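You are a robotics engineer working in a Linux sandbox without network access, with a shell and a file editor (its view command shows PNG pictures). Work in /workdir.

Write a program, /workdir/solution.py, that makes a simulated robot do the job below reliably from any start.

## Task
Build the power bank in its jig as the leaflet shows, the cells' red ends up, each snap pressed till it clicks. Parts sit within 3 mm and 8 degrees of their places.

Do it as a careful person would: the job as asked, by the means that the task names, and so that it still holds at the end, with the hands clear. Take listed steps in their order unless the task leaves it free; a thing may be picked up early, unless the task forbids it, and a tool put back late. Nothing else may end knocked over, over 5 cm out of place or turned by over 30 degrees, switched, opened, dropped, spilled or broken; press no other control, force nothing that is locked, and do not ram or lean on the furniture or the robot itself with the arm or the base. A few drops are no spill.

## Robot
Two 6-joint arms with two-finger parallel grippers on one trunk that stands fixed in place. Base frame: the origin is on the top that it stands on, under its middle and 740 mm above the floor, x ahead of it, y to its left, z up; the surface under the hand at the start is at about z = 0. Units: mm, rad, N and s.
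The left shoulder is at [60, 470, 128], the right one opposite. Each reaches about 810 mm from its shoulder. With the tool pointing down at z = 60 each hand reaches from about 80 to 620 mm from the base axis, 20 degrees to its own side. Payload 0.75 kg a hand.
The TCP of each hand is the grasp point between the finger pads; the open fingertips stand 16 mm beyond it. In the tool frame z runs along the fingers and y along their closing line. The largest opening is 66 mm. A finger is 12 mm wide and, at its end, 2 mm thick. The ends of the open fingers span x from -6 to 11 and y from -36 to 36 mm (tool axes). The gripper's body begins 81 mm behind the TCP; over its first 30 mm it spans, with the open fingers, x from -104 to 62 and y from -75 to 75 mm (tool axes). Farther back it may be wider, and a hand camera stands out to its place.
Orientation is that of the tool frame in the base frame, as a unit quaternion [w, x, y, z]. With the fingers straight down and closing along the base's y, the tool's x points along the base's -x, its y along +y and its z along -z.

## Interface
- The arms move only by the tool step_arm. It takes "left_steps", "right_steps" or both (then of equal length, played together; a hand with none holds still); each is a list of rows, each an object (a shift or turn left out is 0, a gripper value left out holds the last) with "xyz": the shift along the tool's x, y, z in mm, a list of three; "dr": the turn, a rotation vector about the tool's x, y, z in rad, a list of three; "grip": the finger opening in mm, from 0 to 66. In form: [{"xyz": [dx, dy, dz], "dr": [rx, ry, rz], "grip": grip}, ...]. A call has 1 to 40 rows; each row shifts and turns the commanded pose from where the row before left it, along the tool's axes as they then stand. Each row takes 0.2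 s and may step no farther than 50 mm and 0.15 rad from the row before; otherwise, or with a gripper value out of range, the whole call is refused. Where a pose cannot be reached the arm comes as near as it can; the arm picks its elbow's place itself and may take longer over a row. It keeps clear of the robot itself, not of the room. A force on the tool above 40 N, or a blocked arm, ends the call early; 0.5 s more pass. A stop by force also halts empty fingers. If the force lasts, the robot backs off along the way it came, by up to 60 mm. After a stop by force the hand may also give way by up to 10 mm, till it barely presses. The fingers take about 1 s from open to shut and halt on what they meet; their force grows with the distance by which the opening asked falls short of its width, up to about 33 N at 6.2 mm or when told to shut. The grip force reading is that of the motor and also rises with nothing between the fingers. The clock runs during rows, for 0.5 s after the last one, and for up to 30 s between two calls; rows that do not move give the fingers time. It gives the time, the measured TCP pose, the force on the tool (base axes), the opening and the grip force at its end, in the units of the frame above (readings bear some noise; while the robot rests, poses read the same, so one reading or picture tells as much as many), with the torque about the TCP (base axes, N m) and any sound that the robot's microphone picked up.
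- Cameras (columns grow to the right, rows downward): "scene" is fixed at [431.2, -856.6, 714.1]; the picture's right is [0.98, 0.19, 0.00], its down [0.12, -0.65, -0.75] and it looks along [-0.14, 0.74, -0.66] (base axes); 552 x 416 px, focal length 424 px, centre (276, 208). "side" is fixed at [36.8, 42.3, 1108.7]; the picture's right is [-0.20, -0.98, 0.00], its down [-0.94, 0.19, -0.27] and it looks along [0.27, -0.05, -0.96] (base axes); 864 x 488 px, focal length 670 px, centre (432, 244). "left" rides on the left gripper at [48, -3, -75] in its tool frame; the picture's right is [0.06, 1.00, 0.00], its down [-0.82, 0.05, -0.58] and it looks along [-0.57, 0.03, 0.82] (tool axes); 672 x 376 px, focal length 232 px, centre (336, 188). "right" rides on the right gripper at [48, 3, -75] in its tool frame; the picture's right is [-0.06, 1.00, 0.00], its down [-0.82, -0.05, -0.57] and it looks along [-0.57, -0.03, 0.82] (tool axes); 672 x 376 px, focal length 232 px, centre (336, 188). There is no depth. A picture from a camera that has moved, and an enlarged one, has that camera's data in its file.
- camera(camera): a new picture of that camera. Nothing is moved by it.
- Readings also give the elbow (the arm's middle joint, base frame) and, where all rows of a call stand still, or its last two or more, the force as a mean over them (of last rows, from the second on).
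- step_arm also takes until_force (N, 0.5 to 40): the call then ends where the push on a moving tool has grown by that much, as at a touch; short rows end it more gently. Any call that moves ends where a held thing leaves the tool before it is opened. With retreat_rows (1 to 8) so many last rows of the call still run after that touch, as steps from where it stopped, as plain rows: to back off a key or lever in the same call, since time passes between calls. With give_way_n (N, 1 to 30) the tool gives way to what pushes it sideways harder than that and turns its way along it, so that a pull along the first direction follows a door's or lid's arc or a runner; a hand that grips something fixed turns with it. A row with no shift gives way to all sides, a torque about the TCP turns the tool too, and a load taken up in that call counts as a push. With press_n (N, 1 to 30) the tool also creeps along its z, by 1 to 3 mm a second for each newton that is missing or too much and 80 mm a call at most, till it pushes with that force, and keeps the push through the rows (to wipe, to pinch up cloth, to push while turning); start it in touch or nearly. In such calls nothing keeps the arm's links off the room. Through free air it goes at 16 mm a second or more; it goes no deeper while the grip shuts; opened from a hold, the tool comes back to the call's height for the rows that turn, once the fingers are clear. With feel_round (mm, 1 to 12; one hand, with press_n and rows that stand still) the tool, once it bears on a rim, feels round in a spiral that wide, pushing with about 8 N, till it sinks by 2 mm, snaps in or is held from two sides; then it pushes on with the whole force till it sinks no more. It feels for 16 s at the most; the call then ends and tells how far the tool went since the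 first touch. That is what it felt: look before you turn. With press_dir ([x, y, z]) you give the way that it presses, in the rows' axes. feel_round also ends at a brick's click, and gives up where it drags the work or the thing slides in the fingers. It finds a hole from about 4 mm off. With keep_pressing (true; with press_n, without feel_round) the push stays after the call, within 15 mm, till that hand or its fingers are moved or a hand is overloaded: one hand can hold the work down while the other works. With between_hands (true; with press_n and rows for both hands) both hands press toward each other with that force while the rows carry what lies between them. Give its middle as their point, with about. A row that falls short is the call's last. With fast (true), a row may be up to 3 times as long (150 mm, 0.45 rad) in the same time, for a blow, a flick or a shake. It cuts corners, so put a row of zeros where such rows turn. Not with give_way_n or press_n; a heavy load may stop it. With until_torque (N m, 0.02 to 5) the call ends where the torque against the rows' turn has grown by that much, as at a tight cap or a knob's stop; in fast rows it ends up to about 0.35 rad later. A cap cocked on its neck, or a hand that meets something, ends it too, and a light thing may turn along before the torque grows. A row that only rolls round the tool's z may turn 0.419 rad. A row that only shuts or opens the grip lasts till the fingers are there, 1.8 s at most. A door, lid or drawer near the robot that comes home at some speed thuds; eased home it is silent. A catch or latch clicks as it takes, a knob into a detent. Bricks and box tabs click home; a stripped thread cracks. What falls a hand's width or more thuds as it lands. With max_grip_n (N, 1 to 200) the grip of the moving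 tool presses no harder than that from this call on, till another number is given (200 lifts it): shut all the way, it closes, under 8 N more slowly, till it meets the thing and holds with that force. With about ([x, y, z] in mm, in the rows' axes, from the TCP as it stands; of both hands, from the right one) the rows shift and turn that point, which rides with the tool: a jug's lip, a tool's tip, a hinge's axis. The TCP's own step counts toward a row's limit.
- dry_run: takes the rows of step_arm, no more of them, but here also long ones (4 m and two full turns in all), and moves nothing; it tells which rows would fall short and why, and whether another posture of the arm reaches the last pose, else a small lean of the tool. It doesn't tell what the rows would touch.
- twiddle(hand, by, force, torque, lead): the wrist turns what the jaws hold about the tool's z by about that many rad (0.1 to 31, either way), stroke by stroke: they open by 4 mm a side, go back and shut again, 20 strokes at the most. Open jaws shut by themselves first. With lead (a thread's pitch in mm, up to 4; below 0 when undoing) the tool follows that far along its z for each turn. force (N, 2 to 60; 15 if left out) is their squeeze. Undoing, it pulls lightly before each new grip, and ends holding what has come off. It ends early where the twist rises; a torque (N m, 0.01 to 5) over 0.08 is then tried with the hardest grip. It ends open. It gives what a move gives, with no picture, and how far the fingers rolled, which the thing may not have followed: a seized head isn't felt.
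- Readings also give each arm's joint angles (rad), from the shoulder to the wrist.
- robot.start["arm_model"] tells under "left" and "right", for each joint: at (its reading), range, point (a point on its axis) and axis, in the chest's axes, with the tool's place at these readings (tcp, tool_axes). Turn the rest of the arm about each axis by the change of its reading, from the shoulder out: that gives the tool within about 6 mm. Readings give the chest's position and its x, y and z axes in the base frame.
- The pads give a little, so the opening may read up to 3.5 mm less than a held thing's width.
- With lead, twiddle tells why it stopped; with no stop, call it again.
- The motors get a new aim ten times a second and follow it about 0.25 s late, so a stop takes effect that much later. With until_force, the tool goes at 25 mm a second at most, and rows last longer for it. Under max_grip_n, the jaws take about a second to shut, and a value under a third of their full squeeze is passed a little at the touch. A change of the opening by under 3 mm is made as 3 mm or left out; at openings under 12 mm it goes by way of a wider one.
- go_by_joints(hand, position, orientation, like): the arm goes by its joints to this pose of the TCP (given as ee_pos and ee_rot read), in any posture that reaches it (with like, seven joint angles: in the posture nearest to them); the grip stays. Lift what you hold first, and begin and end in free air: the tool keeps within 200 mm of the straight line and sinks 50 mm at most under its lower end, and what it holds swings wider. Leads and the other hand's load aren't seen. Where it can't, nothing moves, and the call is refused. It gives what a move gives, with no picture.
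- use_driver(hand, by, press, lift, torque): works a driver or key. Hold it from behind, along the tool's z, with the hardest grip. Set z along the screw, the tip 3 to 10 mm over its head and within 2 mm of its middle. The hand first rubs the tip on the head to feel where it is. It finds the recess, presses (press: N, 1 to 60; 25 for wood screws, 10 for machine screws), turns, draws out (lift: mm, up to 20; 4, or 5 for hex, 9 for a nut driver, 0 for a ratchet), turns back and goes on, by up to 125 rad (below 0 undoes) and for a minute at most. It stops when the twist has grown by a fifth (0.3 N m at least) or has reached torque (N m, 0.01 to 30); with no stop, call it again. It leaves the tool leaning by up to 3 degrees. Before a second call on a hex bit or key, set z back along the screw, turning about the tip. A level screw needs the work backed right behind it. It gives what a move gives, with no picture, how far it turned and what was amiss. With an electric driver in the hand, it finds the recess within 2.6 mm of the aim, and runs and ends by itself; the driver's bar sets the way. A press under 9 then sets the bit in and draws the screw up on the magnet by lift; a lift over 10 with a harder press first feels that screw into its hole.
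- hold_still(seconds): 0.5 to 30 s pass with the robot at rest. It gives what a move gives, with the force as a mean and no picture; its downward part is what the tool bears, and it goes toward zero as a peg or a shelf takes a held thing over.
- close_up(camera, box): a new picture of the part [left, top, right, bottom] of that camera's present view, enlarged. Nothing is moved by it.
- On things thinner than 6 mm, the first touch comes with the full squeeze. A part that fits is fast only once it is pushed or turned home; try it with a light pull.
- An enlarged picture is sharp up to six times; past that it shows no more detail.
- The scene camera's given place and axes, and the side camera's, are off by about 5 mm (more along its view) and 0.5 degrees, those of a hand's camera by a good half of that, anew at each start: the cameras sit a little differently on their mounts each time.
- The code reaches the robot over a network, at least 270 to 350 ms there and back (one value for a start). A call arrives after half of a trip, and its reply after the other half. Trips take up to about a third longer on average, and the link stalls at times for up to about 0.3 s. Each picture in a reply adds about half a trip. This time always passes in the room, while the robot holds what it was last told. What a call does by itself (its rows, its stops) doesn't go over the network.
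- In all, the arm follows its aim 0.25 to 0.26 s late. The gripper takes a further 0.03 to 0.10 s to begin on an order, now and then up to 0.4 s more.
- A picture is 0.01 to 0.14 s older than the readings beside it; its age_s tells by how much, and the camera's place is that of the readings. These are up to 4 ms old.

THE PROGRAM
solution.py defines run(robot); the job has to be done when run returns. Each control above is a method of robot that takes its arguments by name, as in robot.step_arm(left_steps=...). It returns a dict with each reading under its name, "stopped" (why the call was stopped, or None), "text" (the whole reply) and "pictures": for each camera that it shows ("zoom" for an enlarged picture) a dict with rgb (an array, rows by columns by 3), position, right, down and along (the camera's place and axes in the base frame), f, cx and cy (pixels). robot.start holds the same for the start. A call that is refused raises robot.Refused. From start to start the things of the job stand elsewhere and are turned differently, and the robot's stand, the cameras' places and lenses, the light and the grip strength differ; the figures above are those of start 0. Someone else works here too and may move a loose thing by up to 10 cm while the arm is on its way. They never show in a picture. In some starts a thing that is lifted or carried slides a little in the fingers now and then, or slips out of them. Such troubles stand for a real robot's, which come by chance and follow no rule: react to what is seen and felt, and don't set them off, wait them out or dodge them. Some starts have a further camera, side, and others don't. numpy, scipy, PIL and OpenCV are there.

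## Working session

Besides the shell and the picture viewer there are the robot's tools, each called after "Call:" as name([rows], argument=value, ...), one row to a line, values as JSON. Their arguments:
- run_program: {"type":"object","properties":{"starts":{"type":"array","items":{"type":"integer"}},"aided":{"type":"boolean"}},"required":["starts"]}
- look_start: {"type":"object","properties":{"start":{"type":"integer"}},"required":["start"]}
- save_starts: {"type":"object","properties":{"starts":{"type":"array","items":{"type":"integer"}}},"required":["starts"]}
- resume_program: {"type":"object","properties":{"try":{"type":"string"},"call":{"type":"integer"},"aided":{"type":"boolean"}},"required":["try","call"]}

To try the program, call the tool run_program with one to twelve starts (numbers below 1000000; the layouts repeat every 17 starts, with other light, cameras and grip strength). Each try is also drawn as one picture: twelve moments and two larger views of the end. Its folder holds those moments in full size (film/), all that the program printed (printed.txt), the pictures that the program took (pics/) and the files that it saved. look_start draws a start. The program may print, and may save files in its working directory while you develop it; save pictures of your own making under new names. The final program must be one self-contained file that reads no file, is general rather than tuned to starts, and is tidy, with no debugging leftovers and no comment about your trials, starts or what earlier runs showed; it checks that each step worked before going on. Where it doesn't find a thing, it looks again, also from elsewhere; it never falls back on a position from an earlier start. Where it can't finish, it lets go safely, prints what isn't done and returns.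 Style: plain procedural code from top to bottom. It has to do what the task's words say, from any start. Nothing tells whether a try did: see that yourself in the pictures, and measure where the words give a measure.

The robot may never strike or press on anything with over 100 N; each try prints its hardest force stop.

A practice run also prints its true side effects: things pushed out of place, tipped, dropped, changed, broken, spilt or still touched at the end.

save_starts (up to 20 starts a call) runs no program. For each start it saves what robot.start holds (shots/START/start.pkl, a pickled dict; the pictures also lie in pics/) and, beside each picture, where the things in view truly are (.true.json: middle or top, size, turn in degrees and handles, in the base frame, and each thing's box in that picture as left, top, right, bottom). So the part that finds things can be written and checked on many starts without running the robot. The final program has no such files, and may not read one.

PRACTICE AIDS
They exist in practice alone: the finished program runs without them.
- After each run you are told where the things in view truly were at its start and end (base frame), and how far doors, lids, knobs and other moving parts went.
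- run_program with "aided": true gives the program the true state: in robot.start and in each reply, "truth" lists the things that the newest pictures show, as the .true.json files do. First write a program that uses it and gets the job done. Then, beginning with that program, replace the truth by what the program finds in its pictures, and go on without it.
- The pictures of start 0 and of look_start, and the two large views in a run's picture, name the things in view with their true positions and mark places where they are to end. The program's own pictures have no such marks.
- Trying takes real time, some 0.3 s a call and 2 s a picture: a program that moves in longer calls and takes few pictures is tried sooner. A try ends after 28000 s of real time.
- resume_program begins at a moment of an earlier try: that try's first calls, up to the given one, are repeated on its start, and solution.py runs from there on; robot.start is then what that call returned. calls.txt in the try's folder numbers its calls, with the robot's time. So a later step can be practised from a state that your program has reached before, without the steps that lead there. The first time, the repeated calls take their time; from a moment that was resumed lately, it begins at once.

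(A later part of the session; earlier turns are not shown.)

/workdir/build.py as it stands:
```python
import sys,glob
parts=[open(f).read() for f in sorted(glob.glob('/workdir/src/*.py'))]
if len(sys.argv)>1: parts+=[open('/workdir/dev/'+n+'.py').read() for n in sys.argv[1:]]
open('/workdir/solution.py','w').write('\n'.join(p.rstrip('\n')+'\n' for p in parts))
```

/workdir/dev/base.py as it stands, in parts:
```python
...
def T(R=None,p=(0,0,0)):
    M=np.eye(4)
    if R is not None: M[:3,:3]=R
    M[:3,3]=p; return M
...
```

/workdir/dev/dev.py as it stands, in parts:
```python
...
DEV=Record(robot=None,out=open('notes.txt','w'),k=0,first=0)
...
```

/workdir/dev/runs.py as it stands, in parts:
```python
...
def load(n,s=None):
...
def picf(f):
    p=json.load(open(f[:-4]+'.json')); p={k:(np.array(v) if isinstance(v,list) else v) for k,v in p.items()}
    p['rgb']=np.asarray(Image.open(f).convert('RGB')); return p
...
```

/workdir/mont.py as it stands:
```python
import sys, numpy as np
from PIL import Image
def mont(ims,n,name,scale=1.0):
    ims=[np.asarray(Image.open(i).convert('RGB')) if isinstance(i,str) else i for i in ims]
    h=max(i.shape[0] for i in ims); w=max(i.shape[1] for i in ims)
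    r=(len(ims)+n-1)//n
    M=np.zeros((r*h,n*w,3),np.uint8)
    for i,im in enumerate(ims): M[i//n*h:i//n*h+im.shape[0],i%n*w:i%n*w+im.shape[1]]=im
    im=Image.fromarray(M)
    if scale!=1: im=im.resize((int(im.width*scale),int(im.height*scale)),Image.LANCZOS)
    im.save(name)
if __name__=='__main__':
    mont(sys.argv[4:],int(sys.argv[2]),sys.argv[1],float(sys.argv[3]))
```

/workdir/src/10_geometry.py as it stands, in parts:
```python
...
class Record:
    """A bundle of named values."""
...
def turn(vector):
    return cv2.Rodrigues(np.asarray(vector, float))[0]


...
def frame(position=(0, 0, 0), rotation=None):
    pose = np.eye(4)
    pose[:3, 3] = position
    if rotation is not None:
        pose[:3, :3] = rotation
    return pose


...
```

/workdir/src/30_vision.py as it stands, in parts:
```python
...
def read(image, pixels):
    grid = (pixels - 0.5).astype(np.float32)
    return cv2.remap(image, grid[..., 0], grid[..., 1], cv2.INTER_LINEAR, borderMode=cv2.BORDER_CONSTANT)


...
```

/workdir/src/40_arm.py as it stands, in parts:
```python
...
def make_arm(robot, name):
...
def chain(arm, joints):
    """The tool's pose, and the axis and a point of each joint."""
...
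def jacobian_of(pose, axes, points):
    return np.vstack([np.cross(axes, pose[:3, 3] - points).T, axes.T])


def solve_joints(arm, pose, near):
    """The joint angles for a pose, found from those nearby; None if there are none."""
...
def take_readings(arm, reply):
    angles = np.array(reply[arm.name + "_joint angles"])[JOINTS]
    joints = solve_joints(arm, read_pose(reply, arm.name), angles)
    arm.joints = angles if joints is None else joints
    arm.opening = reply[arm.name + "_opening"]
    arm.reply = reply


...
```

View /workdir/view/a.png

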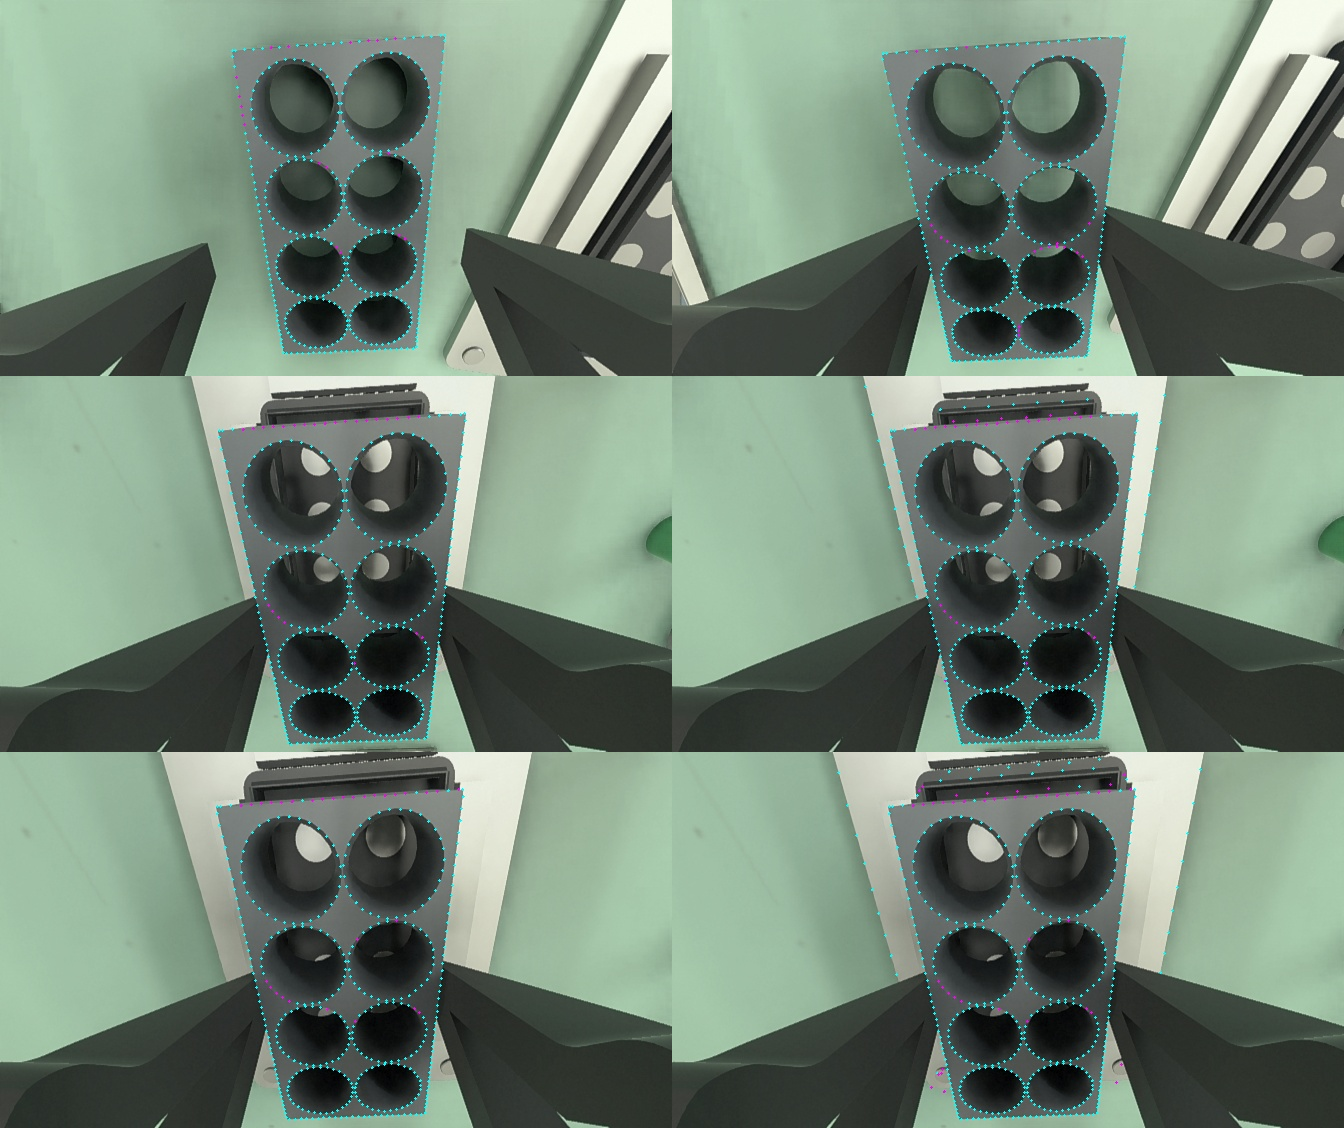

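```bash
cd /workdir && cat dev/base.py dev/runs.py; cat > /tmp/a.py <<'E'
exec(open('/workdir/dev/vis.py').read())
d,L=load(12,20)
print(L[90][2]['text'])
print(L[94][2]['text'])
print([k for k in L[90][2]])
for i in range(80,95):
    n,k,r=L[i]
    if n=='step_arm':
        print(i,len(k['right_steps']),np.array(r['right_joint angles'])*1000,r['right_ee_pos'],r['right_force'],r['right_wrist_torque'])
for t in L[0][2]['truth']['things'] if isinstance(L[0][2]['truth'],dict) else L[0][2]['truth']: print(t['name'],t['centre'],t['yaw'])
E
OPENBLAS_NUM_THREADS=1 python3 /tmp/a.py
```

```text
import numpy as np, pickle, math, time
from scipy.spatial.transform import Rotation as Rot
def q2R(q): return Rot.from_quat([q[1],q[2],q[3],q[0]]).as_matrix()
def R2q(R):
    q=Rot.from_matrix(R).as_quat(); return [float(q[3]),float(q[0]),float(q[1]),float(q[2])]
def rv(v): return Rot.from_rotvec(v).as_matrix()
def lg(R): return Rot.from_matrix(R).as_rotvec()
def T(R=None,p=(0,0,0)):
    M=np.eye(4)
    if R is not None: M[:3,:3]=R
    M[:3,3]=p; return M
def inv(M):
    return T(M[:3,:3].T,-M[:3,:3].T@M[:3,3])
DOWN=np.diag([-1.,1,-1])
def Rz(a): return rv([0,0,a])
def Rx(a): return rv([a,0,0])
def Ry(a): return rv([0,a,0])
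D=math.pi/180
class Log:
    def __init__(s,robot):
        s.tag=None; s.robot=robot; s.start=robot.start; s.Refused=robot.Refused; s.log=[('start',{},s.strip(robot.start))]; s.tag=None
    def strip(s,r):
        r=dict(r); r['pictures']={k:{a:b for a,b in v.items() if a!='rgb'} for k,v in r.get('pictures',{}).items()}; r['tag']=getattr(s,'tag',None); r['wall']=time.time(); return r
    def __getattr__(s,n):
        def f(**k):
            r=getattr(s.robot,n)(**k); s.log.append((n,k,s.strip(r))); return r
        return f
    def save(s): pickle.dump(s.log,open('log.pkl','wb'))
def pose(r,h): return T(q2R(r[h+'_ee_rot']),r[h+'_ee_pos'])
def rows_to(A,B,step=35,turn=0.12,n=None):
    w=lg(A[:3,:3].T@B[:3,:3]); d=B[:3,3]-A[:3,3]
    n=n or max(1,math.ceil(np.linalg.norm(d)/step),math.ceil(np.linalg.norm(w)/turn))
    return [{"xyz":((A[:3,:3]@rv(w*i/n)).T@d/n).tolist(),"dr":(w/n).tolist()} for i in range(n)]
class Arm:
    def __init__(s,robot,h): s.r=robot; s.h=h; s.cmd=pose(robot.start,h); s.last=robot.start
    def go(s,B,still=1,grip=None,step=35,**k):
        rows=rows_to(s.cmd,B,step)+[{} for _ in range(still)]
        if grip is not None: rows[0]['grip']=grip
        s.last=s.r.step_arm(**{s.h+'_steps':rows},**k); s.cmd=B.copy(); return s.last
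    def pose(s): return pose(s.last,s.h)
IDX=[0,1,3,4,5,6]
class Kin:
    def __init__(s,start,h):
        m=start['arm_model'][h]; C=T(np.array(start['chest axes']).T,start['chest position']); C=T(None,[0,0,128.])
        s.q0=np.array(m['at'])[IDX]; s.ax=np.array(m['axis'])[IDX]; s.ax/=np.linalg.norm(s.ax,axis=1)[:,None]
        s.pt=np.array(m['point'])[IDX]+C[:3,3]; s.rng=np.array(m['range'])[IDX]
        s.M=C@T(Rot.from_matrix(np.array(m['tool_axes']).T).as_matrix(),m['tcp'])
    def fk(s,q,jac=False):
        A=np.eye(4); ax=[];pt=[]
        for a,p,d in zip(s.ax,s.pt,q-s.q0):
            ax.append(A[:3,:3]@a); pt.append(A[:3,:3]@p+A[:3,3])
            R=rv(a*d); A=A@T(R,p-R@p)
        A=A@s.M
        if not jac: return A
        ax=np.array(ax);pt=np.array(pt)
        return A,np.vstack([np.cross(ax,A[:3,3]-pt).T,ax.T])
    def ik(s,B,q):
        q=np.array(q,float)
        for i in range(50):
            A,J=s.fk(q,True); e=np.r_[B[:3,3]-A[:3,3],lg(B[:3,:3]@A[:3,:3].T)]
            d=np.linalg.solve(J,e); m=abs(d).max(); q+=d*min(1,0.3/max(m,1e-9))
            if m<1e-6:break
        return q
def joints(r,h): return np.array(r[h+'_joint angles'])[IDX]
def campose(p): return T(np.array([p['right'],p['down'],p['along']]).T,p['position'])
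def proj(p,X,C=None):
    C=campose(p) if C is None else C
    Y=(np.asarray(X,float)-C[:3,3])@C[:3,:3]
    return Y[...,:2]/Y[...,2:]*p['f']+[p['cx'],p['cy']]
def zoom_at(robot,cam,p,X,rad,C=None,size=None):
    C=campose(p) if C is None else C
    W,H=2*p['cx'],2*p['cy']
    u=proj(p,X,C); d=((np.asarray(X,float)-C[:3,3])@C[:3,:3])[2]
    h=min(max(rad*p['f']/d,H/12),H/2); w=h*W/H
    u=np.clip(u,[w,h],[W-w,H-h])
    return robot.close_up(camera=cam,box=[int(round(u[0]-w)),int(round(u[1]-h)),int(round(u[0]+w)),int(round(u[1]+h))])
def hand_eye(start,h): return inv(pose(start,h))@campose(start['pictures'][h])
import pickle,glob,json,os,numpy as np,sys
from PIL import Image
sys.path.insert(0,'/workdir')
from mont import mont
FILES={}
def load(n,s=None):
    d=glob.glob(f'/workdir/runs/{n:03d}_*' if s is None else f'/workdir/runs/{n:03d}_start{s}')[0]
    L=pickle.load(open(d+'/log.pkl','rb'))
    fs=sorted(glob.glob(d+'/pics/*.png'),key=lambda f:int(os.path.basename(f).split('_')[0]))
    fs=[f for f in fs if int(os.path.basename(f).split('_')[0])>0]
    idx=[i for i,(n,k,r) in enumerate(L) if i>0 and r['pictures']]
    if len(fs)!=len(idx): print('picture count differs',len(fs),len(idx))
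    FILES[d]=dict(zip(idx[::-1],fs[::-1]))
    return d,L
def picf(f):
    p=json.load(open(f[:-4]+'.json')); p={k:(np.array(v) if isinstance(v,list) else v) for k,v in p.items()}
    p['rgb']=np.asarray(Image.open(f).convert('RGB')); return p
def pic(d,i): return picf(FILES[d][i])
t: 198.4
left_ee_pos: [258.3, 472.1, 250.3]
left_ee_rot: [0.007, -0.001, 1.0, 0.001]
left_force: [0.8, 0.5, 0.6]
left_wrist_torque: [-0.01, -0.01, 0.01]
left_opening: 66.0
left_gripper_force: 0.0
left_joint angles: [-0.009, -0.538, 0.0, 1.995, -0.002, 1.67, -0.007]
left_elbow: [-41.9, 469.0, 415.8]
right_ee_pos: [218.2, -47.4, 52.4]
right_ee_rot: [-0.004, -0.706, 0.707, 0.026]
right_force: [0.7, 0.3, 22.8]
right_wrist_torque: [-0.42, 0.21, 0.02]
right_opening: 46.2
right_gripper_force: 33.1
right_joint angles: [1.19, 0.417, 0.0, 1.587, 0.056, 1.124, -0.403]
right_elbow: [125.0, -307.0, 378.1]
right joints allow a turn about the tool's z of: [3.316, -2.618]
chest position: [-0.0, -0.0, 128.1]
chest axes: [[1.0, 0.0, 0.0002], [0.0, 1.0, 0.0], [-0.0002, 0.0, 1.0]]
t: 204.2
left_ee_pos: [258.3, 472.1, 250.3]
left_ee_rot: [0.007, -0.001, 1.0, 0.001]
left_force: [0.1, -0.4, 0.6]
left_mean force: [-0.03, 0.2, 0.36]
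left_wrist_torque: [-0.02, 0.01, 0.03]
left_opening: 66.0
left_gripper_force: 0.2
left_joint angles: [-0.009, -0.538, 0.0, 1.995, -0.002, 1.67, -0.007]
left_elbow: [-43.0, 469.1, 416.1]
right_ee_pos: [218.3, -47.3, 50.9]
right_ee_rot: [0.002, -0.707, 0.707, 0.028]
right_force: [-0.3, -3.2, -0.5]
right_mean force: [4.5, 11.18, 38.16]
right_wrist_torque: [0.22, -0.09, 0.03]
right_opening: 46.2
right_gripper_force: 32.4
right_joint angles: [1.19, 0.412, 0.0, 1.6, 0.056, 1.103, -0.405]
right_elbow: [124.9, -308.1, 379.0]
right joints allow a turn about the tool's z of: [3.316, -2.618]
chest position: [-0.0, -0.0, 128.1]
chest axes: [[1.0, 0.0, 0.0], [0.0, 1.0, 0.0], [0.0, 0.0, 1.0]]
stops so far: 1, the hardest at 40 N
stopped in row 3 (right hand): the force on the tool passed its limit at 40 N (the readings are from after the stop); the commanded pose is now the measured one
['stopped', 'text', 't', 'left_ee_pos', 'left_ee_rot', 'left_force', 'left_wrist_torque', 'left_opening', 'left_gripper_force', 'left_joint angles', 'left_elbow', 'right_ee_pos', 'right_ee_rot', 'right_force', 'right_wrist_torque', 'right_opening', 'right_gripper_force', 'right_joint angles', 'right_elbow', "right joints allow a turn about the tool's z of", 'chest position', 'chest axes', 'truth', 'pictures', 'tag', 'wall']
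80 14 [1197.  379.    0. 1538.   52. 1236. -405.] [213.6, -50.6, 83.8] [1.1, 2.0, 3.0] [-0.16, 0.13, 0.02]
82 3 [1194.  415.    0. 1564.   52. 1171. -405.] [216.4, -48.4, 59.7] [-0.1, 2.0, 3.4] [-0.13, 0.11, -0.03]
83 2 [1190.  419.    0. 1571.   59. 1164. -405.] [216.2, -49.8, 56.4] [1.0, 1.9, 3.7] [-0.22, 0.04, 0.04]
85 2 [1192.  419.    0. 1578.   54. 1154. -403.] [216.4, -50.1, 54.1] [-1.4, -4.1, 1.0] [0.19, -0.06, -0.08]
86 2 [1197.  419.    0. 1578.   51. 1152. -405.] [214.6, -49.3, 54.2] [2.1, 4.8, -0.9] [-0.13, 0.11, -0.01]
87 2 [1196.  419.    0. 1571.   51. 1157. -403.] [215.9, -48.4, 56.1] [-0.8, -2.4, -4.4] [0.14, -0.11, 0.02]
88 2 [1192.  419.    0. 1580.   52. 1152. -403.] [216.2, -50.4, 54.0] [2.2, 5.3, -1.7] [0.17, -0.02, -0.05]
89 2 [1192.  419.    0. 1573.   52. 1159. -405.] [216.6, -49.3, 56.2] [-1.3, -2.7, -4.8] [0.17, -0.09, 0.01]
90 6 [1190.  417.    0. 1587.   56. 1124. -403.] [218.2, -47.4, 52.4] [0.7, 0.3, 22.8] [-0.42, 0.21, 0.02]
91 3 [1190.  415.    0. 1592.   56. 1117. -405.] [218.3, -47.1, 52.4] [-0.5, 1.0, 27.5] [-0.4, 0.15, 0.01]
92 3 [1190.  414.    0. 1593.   56. 1112. -405.] [218.5, -47.0, 52.2] [1.4, 4.7, 33.0] [-0.31, 0.14, 0.07]
93 3 [1190.  414.    0. 1597.   54. 1107. -403.] [218.5, -46.9, 51.8] [2.5, 6.7, 36.1] [-0.26, 0.03, 0.07]
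94 3 [1190.  412.    0. 1600.   56. 1103. -405.] [218.3, -47.3, 50.9] [-0.3, -3.2, -0.5] [0.22, -0.09, 0.03]
round cell [74.0, -43.0, 33.0] -25.0
round cell [285.0, 246.0, 33.0] -76.0
round cell [343.0, 215.0, 33.0] 156.0
round cell [410.0, 284.0, 33.0] -147.0
round cell [342.0, 145.0, 33.0] -58.0
round cell [75.0, 280.0, 33.0] -18.0
round cell [86.0, 150.0, 33.0] 118.0
round cell [107.0, -123.0, 33.0] 145.0
lower cell spacer [325.0, -37.0, 13.0] 104.0
upper cell spacer [300.0, 371.0, 11.0] 117.0
contact plate [266.0, -216.0, 14.0] -90.0
charging circuit [125.0, -200.0, 8.0] 29.0
charge display [192.0, -184.0, 18.0] -90.0
torch emitter [192.0, -234.0, 18.0] -90.0
blue sleeve [413.0, -410.0, 28.0] 31.0
top cap [361.0, -160.0, 8.0] -101.0
```

```bash
cd /workdir && cat > dev/e5.py <<'E'
def main(robot):
    def show(r):
        print('\n'.join(l for l in r['text'].splitlines() if not l.startswith(('left','chest','right_elbow','right joints'))),file=DEV.out)
    show(robot.step_arm(right_steps=[{}]*3,press_n=12,feel_round=3))
    show(robot.step_arm(right_steps=[{}]*10,press_n=25))
    robot.close_up(camera='right',box=[150,0,522,220])
E
python3 build.py dev e5
```

```text
(no output)
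```

Call:
resume_program(try="012_start20", call=89, aided=true)

```text
start 20: the program ran to its end; ended at 211 s after 3 calls; force stops 0; side effects: pb low is still touched; picture: runs/013_start20/film.png
truly, at the start (base frame, mm): round cell middle [74.0, -43.0, 33.0], turned -25.0 degrees; round cell middle [285.0, 246.0, 33.0], turned -76.0 degrees; round cell middle [343.0, 215.0, 33.0], turned 156.0 degrees; round cell middle [410.0, 284.0, 33.0], turned -147.0 degrees; round cell middle [342.0, 145.0, 33.0], turned -58.0 degrees; round cell middle [75.0, 280.0, 33.0], turned -18.0 degrees; round cell middle [86.0, 150.0, 33.0], turned 118.0 degrees; round cell middle [107.0, -123.0, 33.0], turned 145.0 degrees; lower cell spacer middle [325.0, -37.0, 13.0], turned 104.0 degrees; upper cell spacer middle [300.0, 371.0, 11.0], turned 117.0 degrees; contact plate middle [266.0, -216.0, 14.0], turned -90.0 degrees; charging circuit middle [125.0, -200.0, 8.0], turned 29.0 degrees; charge display middle [192.0, -184.0, 18.0], turned -90.0 degrees; torch emitter middle [192.0, -234.0, 18.0], turned -90.0 degrees; blue sleeve middle [413.0, -410.0, 28.0], turned 31.0 degrees; top cap middle [361.0, -160.0, 8.0], turned -101.0 degrees
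truly, at the end (base frame, mm): round cell middle [74.0, -43.0, 33.0], turned -25.0 degrees; round cell middle [285.0, 246.0, 33.0], turned -76.0 degrees; round cell middle [343.0, 215.0, 33.0], turned 156.0 degrees; round cell middle [410.0, 284.0, 33.0], turned -147.0 degrees; round cell middle [342.0, 145.0, 33.0], turned -58.0 degrees; round cell middle [75.0, 280.0, 33.0], turned -18.0 degrees; round cell middle [86.0, 150.0, 33.0], turned 118.0 degrees; round cell middle [107.0, -123.0, 33.0], turned 145.0 degrees; lower cell spacer middle [216.0, -33.0, 29.0], turned 90.0 degrees; upper cell spacer middle [300.0, 371.0, 11.0], turned 117.0 degrees; contact plate middle [266.0, -216.0, 14.0], turned -90.0 degrees; charging circuit middle [125.0, -200.0, 8.0], turned 29.0 degrees; charge display middle [192.0, -184.0, 18.0], turned -90.0 degrees; torch emitter middle [192.0, -234.0, 18.0], turned -90.0 degrees; blue sleeve middle [413.0, -410.0, 28.0], turned 31.0 degrees; top cap middle [361.0, -160.0, 8.0], turned -101.0 degrees
wall 17 cpu 1
```

```bash
cd /workdir && cat runs/013_start20/notes.txt; ls runs/013_start20 runs/013_start20/pics runs/013_start20/film
```

```text
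t: 207.1
right_ee_pos: [215.0, -42.1, 47.2]
right_ee_rot: [-0.005, 0.708, -0.705, -0.039]
right_force: [1.6, 4.1, 2.3]
right_mean force: [0.15, 0.58, 8.86]
right_wrist_torque: [-0.1, 0.06, -0.07]
right_opening: 46.2
right_gripper_force: 32.6
right_joint angles: [1.194, 0.422, 0.0, 1.6, 0.077, 1.082, -0.417]
the right tool went since the first touch: [-4.4, 1.4, -5.8]
stopped in row 3 (right hand): it sank and bears again, or is held from two sides; the commanded pose is now the measured one
t: 210.0
right_ee_pos: [215.0, -36.8, 47.2]
right_ee_rot: [-0.021, 0.707, -0.705, -0.046]
right_force: [-2.3, -7.4, 27.2]
right_mean force: [-1.24, -4.45, 22.05]
right_wrist_torque: [-0.42, 0.41, 0.07]
right_opening: 46.2
right_gripper_force: 33.3
right_joint angles: [1.199, 0.415, 0.0, 1.611, 0.077, 1.04, -0.414]
runs/013_start20:
calls.txt
film
film.png
log.pkl
notes.txt
pics
printed.txt
solution.py

runs/013_start20/film:
00_0s.png
01_13s.png
02_31s.png
03_42s.png
04_53s.png
05_80s.png
06_98s.png
07_125s.png
08_144s.png
09_165s.png
10_196s.png
11_211s.png

runs/013_start20/pics:
118_zoom.json
118_zoom.png
```

View /workdir/runs/013_start20/film.png

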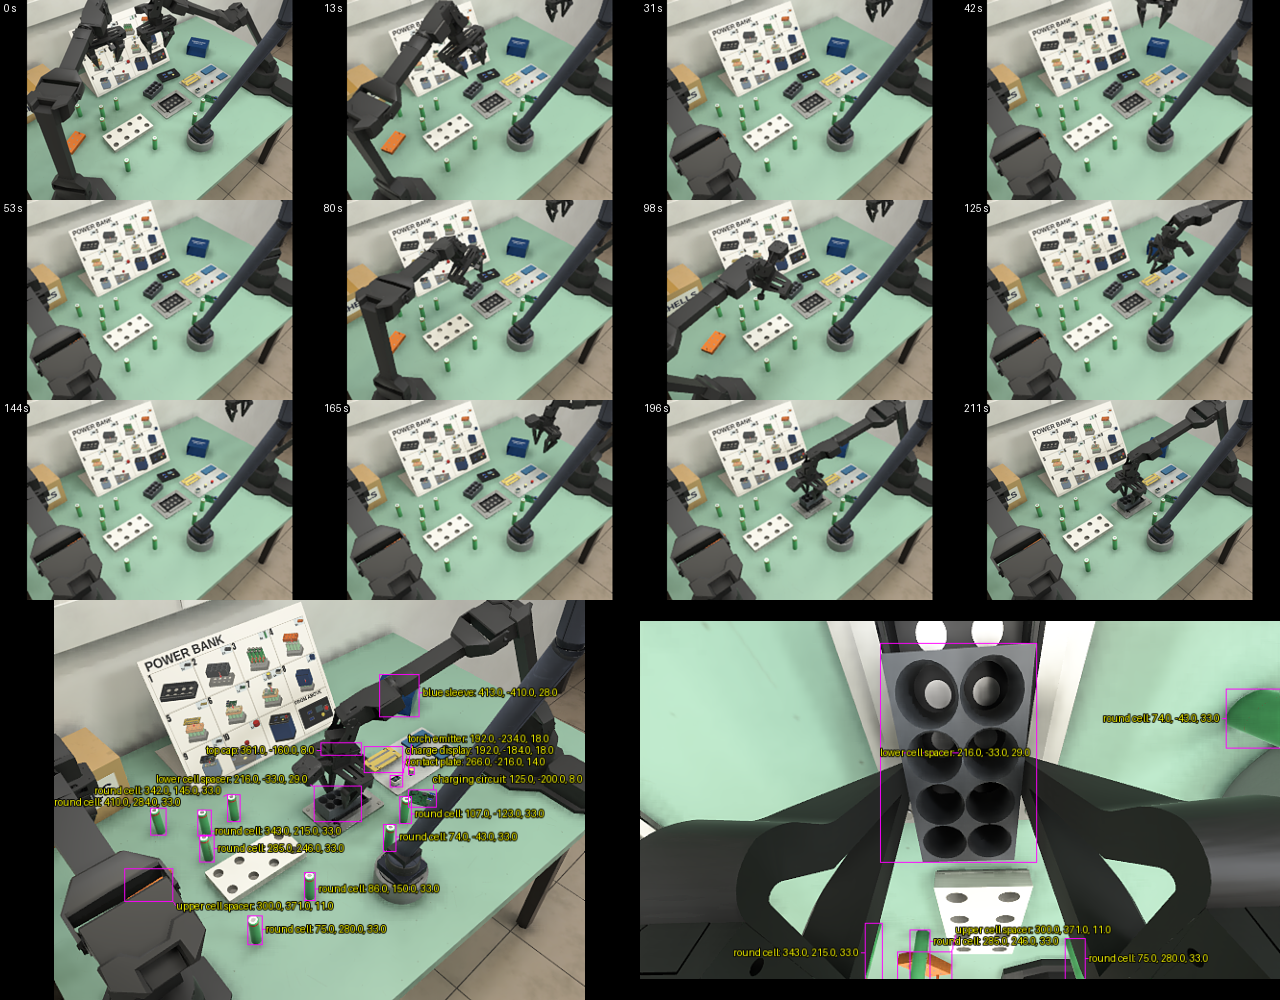

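```bash
cd /workdir && cat > dev/lags.py <<'E'
exec(open('/workdir/dev/vis.py').read())
def history(n,s,h):
    d,L=load(n,s); st=L[0][2]; st=dict(st,pictures={x:picf(f'{d}/pics/000_{x}.png') for x in('left','right')})
    arm=make_arm(Record(start=st),h); cmd=None; out=[]
    for i,(nm,k,r) in enumerate(L):
        if nm=='go_by_joints' and k['hand']==h:
            w,x,y,z=k['orientation']; cmd=frame(k['position'],Rotation.from_quat([x,y,z,w]).as_matrix()); take_readings(arm,r)
        elif nm=='step_arm' and h+'_steps' in k and cmd is not None:
            for row in k[h+'_steps']: cmd=cmd@frame(row.get('xyz',(0,0,0)),turn(row.get('dr',(0,0,0))))
            q0=arm.joints; take_readings(arm,r); qc=solve_joints(arm,cmd,arm.joints)
            tool,axes,points=chain(arm,arm.joints); J=jacobian_of(tool,axes,points)
            tau=-J.T@np.r_[r[h+'_force'],np.array(r[h+'_wrist_torque'])*1000]
            out.append(Record(i=i,n=len(k[h+'_steps']),q=arm.joints,qc=qc,dq=arm.joints-q0,tau=tau,t=r['t'],tool=tool))
            if r['stopped']: cmd=None
    return arm,out
if __name__=='__main__':
    np.set_printoptions(precision=1,suppress=True,linewidth=220,formatter={'float':lambda x:'%6.1f'%x})
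    arm,H=history(int(sys.argv[1]),int(sys.argv[2]),sys.argv[3]); p=H[0]
    for o in H:
        print('%3d %2d'%(o.i,o.n),'dcmd',np.clip((o.qc-p.qc)*1000,-99,99),'dq',np.clip(o.dq*1000,-99,99),'lag',(o.qc-o.q)*1000,'tau',o.tau/100); p=o
E
OPENBLAS_NUM_THREADS=1 python3 dev/lags.py 12 20 right | tail -36
```

```text
 25  7 dcmd [ -99.0   -0.0    0.3   -0.2    6.8   -4.1] dq [ -99.0   -6.5    8.8    0.5    9.8  -19.0] lag [   2.2  -26.7   -5.2    2.1   -1.7    3.1] tau [  -2.6   -8.2   -4.9   -0.4    3.1   -0.0]
 27  7 dcmd [ -99.0   31.6  -13.6    0.1   -5.9    4.1] dq [ -99.0    9.9   -8.4    0.0  -11.3    7.9] lag [  -6.3   -5.0  -10.3    2.2    3.8   -0.7] tau [  -9.9   -6.7  -25.8   -0.7  -14.2    0.2]
 29  6 dcmd [ -99.0  -31.6   13.7    0.0    5.5   -2.2] dq [ -99.0   -5.4    3.0   -1.5    5.6    0.3] lag [  -5.8  -31.3    0.3    3.7    3.7   -3.2] tau [   5.2   -3.8   13.5    0.4   14.4   -0.2]
 31  7 dcmd [ -99.0   30.6  -13.4   -0.3   -0.0   -0.6] dq [ -99.0    1.8   -0.9    1.0   -2.2    2.4] lag [  -5.7   -2.4  -12.1    2.4    5.9   -6.2] tau [  -1.2    4.6   10.8   -2.3    4.0    0.2]
 33 17 dcmd [  99.0  -99.0   99.0  -99.0  -72.9  -99.0] dq [  99.0  -99.0   99.0  -99.0  -61.7  -99.0] lag [   5.5  -18.8    2.9   -7.5   -5.3   -1.8] tau [   2.5    1.1   22.5    1.9   10.3   -0.5]
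 49 17 dcmd [  99.0   99.0  -99.0    0.6  -84.2   -2.3] dq [  99.0   99.0  -99.0   -7.2  -82.8   -2.3] lag [   2.7   -4.3  -12.1    0.2   -6.8   -1.9] tau [   3.4   -9.1  -30.4    1.9  -19.2    0.4]
 51 10 dcmd [ -99.0  -91.3   99.0   99.0  -99.0  -99.0] dq [ -99.0  -57.3   99.0   99.0  -99.0  -99.0] lag [  -4.4  -38.3    8.0    8.9   -6.7   -5.2] tau [   3.3    1.7   27.8   -2.1   16.7   -0.2]
 53 14 dcmd [  99.0   -6.6    9.1  -99.0   -9.5   99.0] dq [  99.0  -12.0   18.6  -99.0  -16.0   99.0] lag [   0.8  -32.9   -1.5   -1.5   -0.2    2.1] tau [   0.6   -5.8    3.1   -0.0    6.1   -0.0]
 55 19 dcmd [  40.7  -99.0   99.0  -99.0  -99.0  -99.0] dq [  40.5  -99.0   99.0  -99.0  -99.0  -99.0] lag [   1.0  -32.1   -0.0   -1.5    1.5    0.4] tau [  -0.2   -0.7   16.2    2.7   11.8   -0.0]
 57 13 dcmd [ -99.0  -52.7   37.1   99.0  -99.0  -99.0] dq [ -99.0  -57.4   39.5   99.0  -99.0  -99.0] lag [  -0.5  -27.3   -2.4    3.9   -1.3   -0.2] tau [  -3.3    2.8   27.1   -0.4   14.5    0.2]
 59 37 dcmd [ -99.0   82.5  -47.4   99.0   99.0   99.0] dq [ -99.0   57.1  -35.3   99.0   99.0   99.0] lag [  -2.6   -1.9  -14.5    8.0    3.7    0.6] tau [   0.1   -5.5  -20.4    4.3  -10.3    0.2]
 61 17 dcmd [  99.0  -99.0   99.0  -99.0   99.0  -99.0] dq [  99.0  -99.0   99.0  -99.0   99.0  -99.0] lag [   6.5  -11.0    1.0   -4.6   -3.1    6.2] tau [  -2.3    2.8   22.1   -2.8   14.4   -0.1]
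 63 15 dcmd [ -99.0   99.0  -99.0  -60.9   99.0   61.2] dq [ -99.0   99.0  -99.0  -68.4   99.0   75.4] lag [ -10.5    1.2  -13.2    2.9    4.6   -8.0] tau [  -0.6   -1.7  -17.9   -0.6   -6.0    0.4]
 64  9 dcmd [  99.0  -99.0   99.0  -72.9  -99.0   99.0] dq [  99.0  -75.4   99.0  -73.8  -99.0   99.0] lag [  -2.9  -24.1    3.2    3.8   -2.7   -7.2] tau [   2.7    1.5   18.1    2.6    7.8   -0.3]
 66 10 dcmd [ -99.0    3.0    0.0   99.0   -0.5  -99.0] dq [ -99.0   -3.8    4.9   99.0   -4.6  -99.0] lag [  -2.6  -17.3   -1.7    3.9    1.4   -4.3] tau [   0.4    3.9   21.6   -1.9    9.1   -0.2]
 69 16 dcmd [  99.0   99.0  -99.0  -99.0   99.0  -99.0] dq [  99.0   99.0  -99.0  -99.0   99.0  -99.0] lag [   6.4   -4.7    1.0    0.9   -1.6    0.6] tau [   0.6   17.5   15.0    0.7    2.9   -0.0]
 70  2 dcmd [   0.0    0.0   -0.0    0.0    0.0    0.0] dq [   0.2   -0.4    2.4    0.0   -2.0    0.1] lag [   6.1   -4.3   -1.4    0.9    0.4    0.4] tau [   4.4   11.8   11.3    1.6    2.5   -0.3]
 72  5 dcmd [ -10.0   41.3   85.5   10.2  -99.0   -7.7] dq [  -3.7   44.9   81.1    8.2  -99.0   -5.0] lag [  -0.1   -7.8    3.0    2.8   -6.1   -2.2] tau [   0.3   19.0   16.2    0.1    3.0    0.2]
 73  2 dcmd [   4.0  -41.0    3.1   -0.0   -4.8   -0.0] dq [   0.1   -1.6   12.5   -0.2  -16.9   -0.7] lag [   3.8  -47.2   -6.4    3.0    6.0   -1.5] tau [   0.3   -0.3   28.0   -0.4   21.9    0.2]
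 74  2 dcmd [   1.6   -1.5  -15.1   -0.0    7.6   -0.0] dq [   1.9   -1.3  -13.0   -0.2   14.3   -1.6] lag [   3.6  -47.4   -8.5    3.3   -0.7    0.1] tau [   2.1  -22.0  -18.3    1.6   -3.6    0.1]
 76  4 dcmd [  -6.8   70.1   45.8    1.0  -65.5   -0.0] dq [  -1.3   29.3   32.2    1.4  -57.5    2.0] lag [  -2.0   -6.5    5.1    2.8   -8.7   -2.0] tau [  -2.5   14.9   12.9   -1.2    2.4   -0.0]
 77  2 dcmd [   0.0   -0.0    0.0   -0.0   -0.0    0.0] dq [  -0.2   -0.3    2.7    0.0   -2.4   -0.3] lag [  -1.8   -6.2    2.4    2.8   -6.4   -1.7] tau [  -5.5   45.3   30.6   -3.9    1.5   -0.2]
 78  5 dcmd [   0.0  -66.2  -45.8   -0.0   65.1   -0.0] dq [   0.7  -21.7  -32.3   -0.7   59.9    1.4] lag [  -2.5  -50.7  -11.2    3.4   -1.2   -3.0] tau [   3.9  -27.4  -16.0    1.7    0.9   -0.1]
 80 14 dcmd [  99.0  -99.0   99.0   -9.6  -70.3   99.0] dq [  99.0  -99.0   99.0   -9.0  -61.8   99.0] lag [  -0.4   -4.3    5.5    2.9   -9.6    0.6] tau [   1.3   12.4   13.3   -0.3    2.5    0.1]
 82  3 dcmd [  -5.9   37.4   30.1    1.5  -68.0   -0.0] dq [  -2.9   38.4   24.3   -1.5  -63.8    3.2] lag [  -3.5   -5.4   11.3    5.9  -13.8   -2.6] tau [  -3.2   14.9   13.5   -2.5    1.9   -0.4]
 83  2 dcmd [  -1.0   -0.0    9.6    4.1   -8.4   -0.0] dq [  -3.9    1.0   10.6    7.9  -10.1   -1.9] lag [  -0.6   -6.4   10.3    2.0  -12.1   -0.6] tau [   0.8   15.9   14.7    0.5    2.0    0.3]
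 85  2 dcmd [   5.6   -0.0   -0.9   -5.5   -3.2    0.0] dq [   0.5    1.9    5.3   -2.7   -8.2    1.2] lag [   4.5   -8.2    4.1   -0.9   -7.2   -1.8] tau [   1.3    3.3   -9.3    0.0   -6.6   -0.7]
 86  2 dcmd [   2.4  -34.7    0.0   -0.0   -0.0    0.0] dq [   6.7   -1.1    1.2   -5.7   -2.5    0.5] lag [   0.3  -41.8    2.9    4.8   -4.7   -2.3] tau [   1.5   -1.8   12.9   -0.3    8.9   -0.2]
 87  2 dcmd [  -6.3   -0.0  -15.9   -0.3    8.2    0.0] dq [  -2.4   -0.2   -6.6    1.0    4.3   -2.6] lag [  -3.6  -41.6   -6.4    3.5   -0.8    0.3] tau [   0.2  -19.9  -18.4    1.3   -3.3    0.3]
 88  2 dcmd [  -1.9   -0.0   15.1   -0.0   -0.0    0.0] dq [  -2.1    0.2    7.4   -0.2   -3.1    3.3] lag [  -3.3  -41.8    1.3    3.7    2.3   -3.1] tau [   1.5   -1.7   15.6   -0.5   13.2   -0.4]
 89  2 dcmd [   0.0   -0.0  -15.1    2.6    1.7    0.0] dq [  -0.4   -1.0   -6.3    1.0    4.8   -0.5] lag [  -2.9  -40.8   -7.4    5.2   -0.7   -2.6] tau [  -1.3  -21.8  -20.8    0.4   -4.0    0.2]
 90  6 dcmd [   0.0   57.3   34.5   -1.9  -49.3   -0.4] dq [  -3.0    1.1   12.3    4.0  -31.9   -1.6] lag [   0.1   15.5   14.8   -0.6  -18.2   -1.4] tau [   2.3   98.6   59.7   -1.4   -3.1   -0.0]
 91  3 dcmd [  -0.0    8.5    6.0    0.6    0.0    0.0] dq [   0.3   -2.8    4.7   -0.4   -8.2    0.2] lag [  -0.1   26.8   16.1    0.4   -9.9   -1.6] tau [  -3.8  120.4   74.0   -3.9   -1.8   -0.1]
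 92  3 dcmd [   0.0    8.5    6.1    0.7    0.4    0.0] dq [  -0.4   -1.8    3.8    0.4   -6.4   -2.3] lag [   0.3   37.2   18.3    0.6   -3.1    0.7] tau [  -2.2  149.3  103.8   -3.8    7.8    0.5]
 93  3 dcmd [   0.0   13.7    9.7    0.9    0.9    0.0] dq [   0.4   -0.3    1.9   -0.8   -3.5    0.7] lag [  -0.1   51.1   26.1    2.2    1.2    0.0] tau [  -0.7  166.0  120.7   -2.9   13.5    0.6]
 94  3 dcmd [   0.0   13.7    9.7    1.3    0.9    0.0] dq [   0.1   -0.1    3.4    0.1   -3.4   -0.1] lag [  -0.2   64.9   32.4    3.5    5.5    0.2] tau [   3.5   -2.3   -9.1    1.9   -3.8    0.4]
```

```bash
cd /workdir && cat dev/e1.py dev/e2.py dev/e3.py; ls runs
```

```text
import sys,pickle,time; sys.path.insert(0,'/workdir/dev')
import base
np.set_printoptions(precision=2,suppress=True,linewidth=200)
def run(robot):
    robot=base.Log(robot); rec=[]
    try: main(robot,rec)
    finally: robot.save(); pickle.dump(rec,open('rec.pkl','wb'))
def main(robot,rec):
    A={h:make_arm(robot,h) for h in('left','right')}; rng=np.random.default_rng(1); t0=time.time()
    def go(a,path,tag):
        q0=a.joints.copy(); ok=follow(a,path); e=difference(tool_of(a),tool_at(a,path[-1]))
        rec.append((a.name,tag,ok,q0,path[-1],a.joints.copy(),a.last_command.copy(),a.side.copy(),e))
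    for h,s in(('left',1),('right',-1)):
        a=A[h]; go(a,joint_path(a,a.joints,joints_for(a,frame((250,400*s,300),DOWN))),'park')
    a=A['right']
    for i in range(12):
        while True:
            P=frame((rng.uniform(150,400),rng.uniform(-400,80),rng.uniform(170,200)),turn(Z*rng.uniform(-2,2))@turn(Y*rng.uniform(-.3,.3))@DOWN); q=joints_for(a,P)
            if q is not None and joints_for(a,raised(P,-50)) is not None: break
        go(a,joint_path(a,a.joints,q),'travel')
        P=raised(P,-15); go(a,straight_path(a,tool_of(a),P,a.joints,8),'down')
        for k in range(2):
            P=nudge(P,np.r_[rng.normal(0,1,2),0,0,0,0]); go(a,straight_path(a,tool_of(a),P,a.joints,8),'fine')
        P=raised(P,-15); go(a,straight_path(a,tool_of(a),P,a.joints,5),'down2')
        P=raised(P,30); go(a,straight_path(a,tool_of(a),P,a.joints,15),'up')
    print('wall',time.time()-t0,t0,'t',a.reply['t'])
import sys,pickle,time; sys.path.insert(0,'/workdir/dev')
import base
def run(robot):
    robot=base.Log(robot); rec=[]
    try: main(robot,rec)
    finally: robot.save(); pickle.dump(rec,open('rec.pkl','wb'))
def main(robot,rec):
    A={h:make_arm(robot,h) for h in('left','right')}
    for h,s in(('left',1),('right',-1)):
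        a=A[h]; follow(a,joint_path(a,a.joints,joints_for(a,frame((250,400*s,300),DOWN))))
    a=A['right']; follow(a,joint_path(a,a.joints,joints_for(a,frame((280,-40,150),DOWN))))
    c0=a.last_command.copy()
    def cmd(cs,tag,rest=1):
        rows=[]
        for c in cs:
            g=chain(a,c)[0]; rows+=rows_between(a.command,g); a.command=g
        play(a,rows+[{}]*rest); rec.append((tag,cs[-1]-c0,a.joints-c0,np.array(a.reply['right_joint angles'])[JOINTS]-c0,a.reply['right_force']))
    amp=np.array([10,36,22,10,14,10])*1e-3; mid=np.array([0,0,0,0,0,0])
    for s in list(np.arange(0,1.01,.125))+list(np.arange(.875,-1.01,-.125))+list(np.arange(-.875,1.01,.125)): cmd([c0+amp*s],'stair')
    for n in (1,2,4,8):
        for s in (-1,1): cmd([c0+amp*s*(2*(k+1)/n-1) for k in range(n)],'ramp%d'%n)
    for i in range(3): cmd([c0+amp],'rest',5)
    for k in range(4):
        cmd([c0+amp*(-1)**i*(1-i/12)*(-1)**k for i in range(13)],'degauss')
import sys,pickle,time; sys.path.insert(0,'/workdir/dev')
import base
SURVEY=[(490,-85,18,0),(490,-56,18,0),(640,-42,34,0),(490,-26,18,0),(490,4,18,0),(240,10,2,165),(240,-42,2,165),(240,-94,2,165)]
def run(robot):
    robot=base.Log(robot); rec=[]; t0=time.time()
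    try: main(robot,rec)
    finally: robot.save(); print(round(t0)%10000,round(time.time()-t0))
def main(robot,rec):
    A={h:make_arm(robot,h) for h in('left','right')}
    def park(a): follow(a,joint_path(a,a.joints,joints_for(a,frame(a.points[1]+(200,0,120),DOWN))))
    park(A['right'])
    for h,s in(('left',1),('right',-1)):
        a=A[h]
        for r,az,lean,roll in SURVEY:
            t=a.points[1]*[1,1,0]+turn(Z*az*s*DEG)@X*r; q=joints_for(a,viewpoint(a,t,430,lean*DEG,0,roll*DEG))
            follow(a,joint_path(a,a.joints,q)); robot.tag=h; look(a)
        park(a)
002_start4
003_start4
004_start4
005_start4
006_start4
007_start3
007_start6
008_start3
009_start17
009_start18
009_start19
009_start20
009_start21
009_start22
009_start23
009_start24
009_start25
010_start17
010_start18
010_start19
010_start20
010_start21
010_start22
010_start23
010_start24
010_start25
011_start20
011_start21
011_start23
011_start24
011_start25
011_start26
011_start27
011_start28
011_start29
011_start30
011_start31
011_start33
012_start20
013_start20
```

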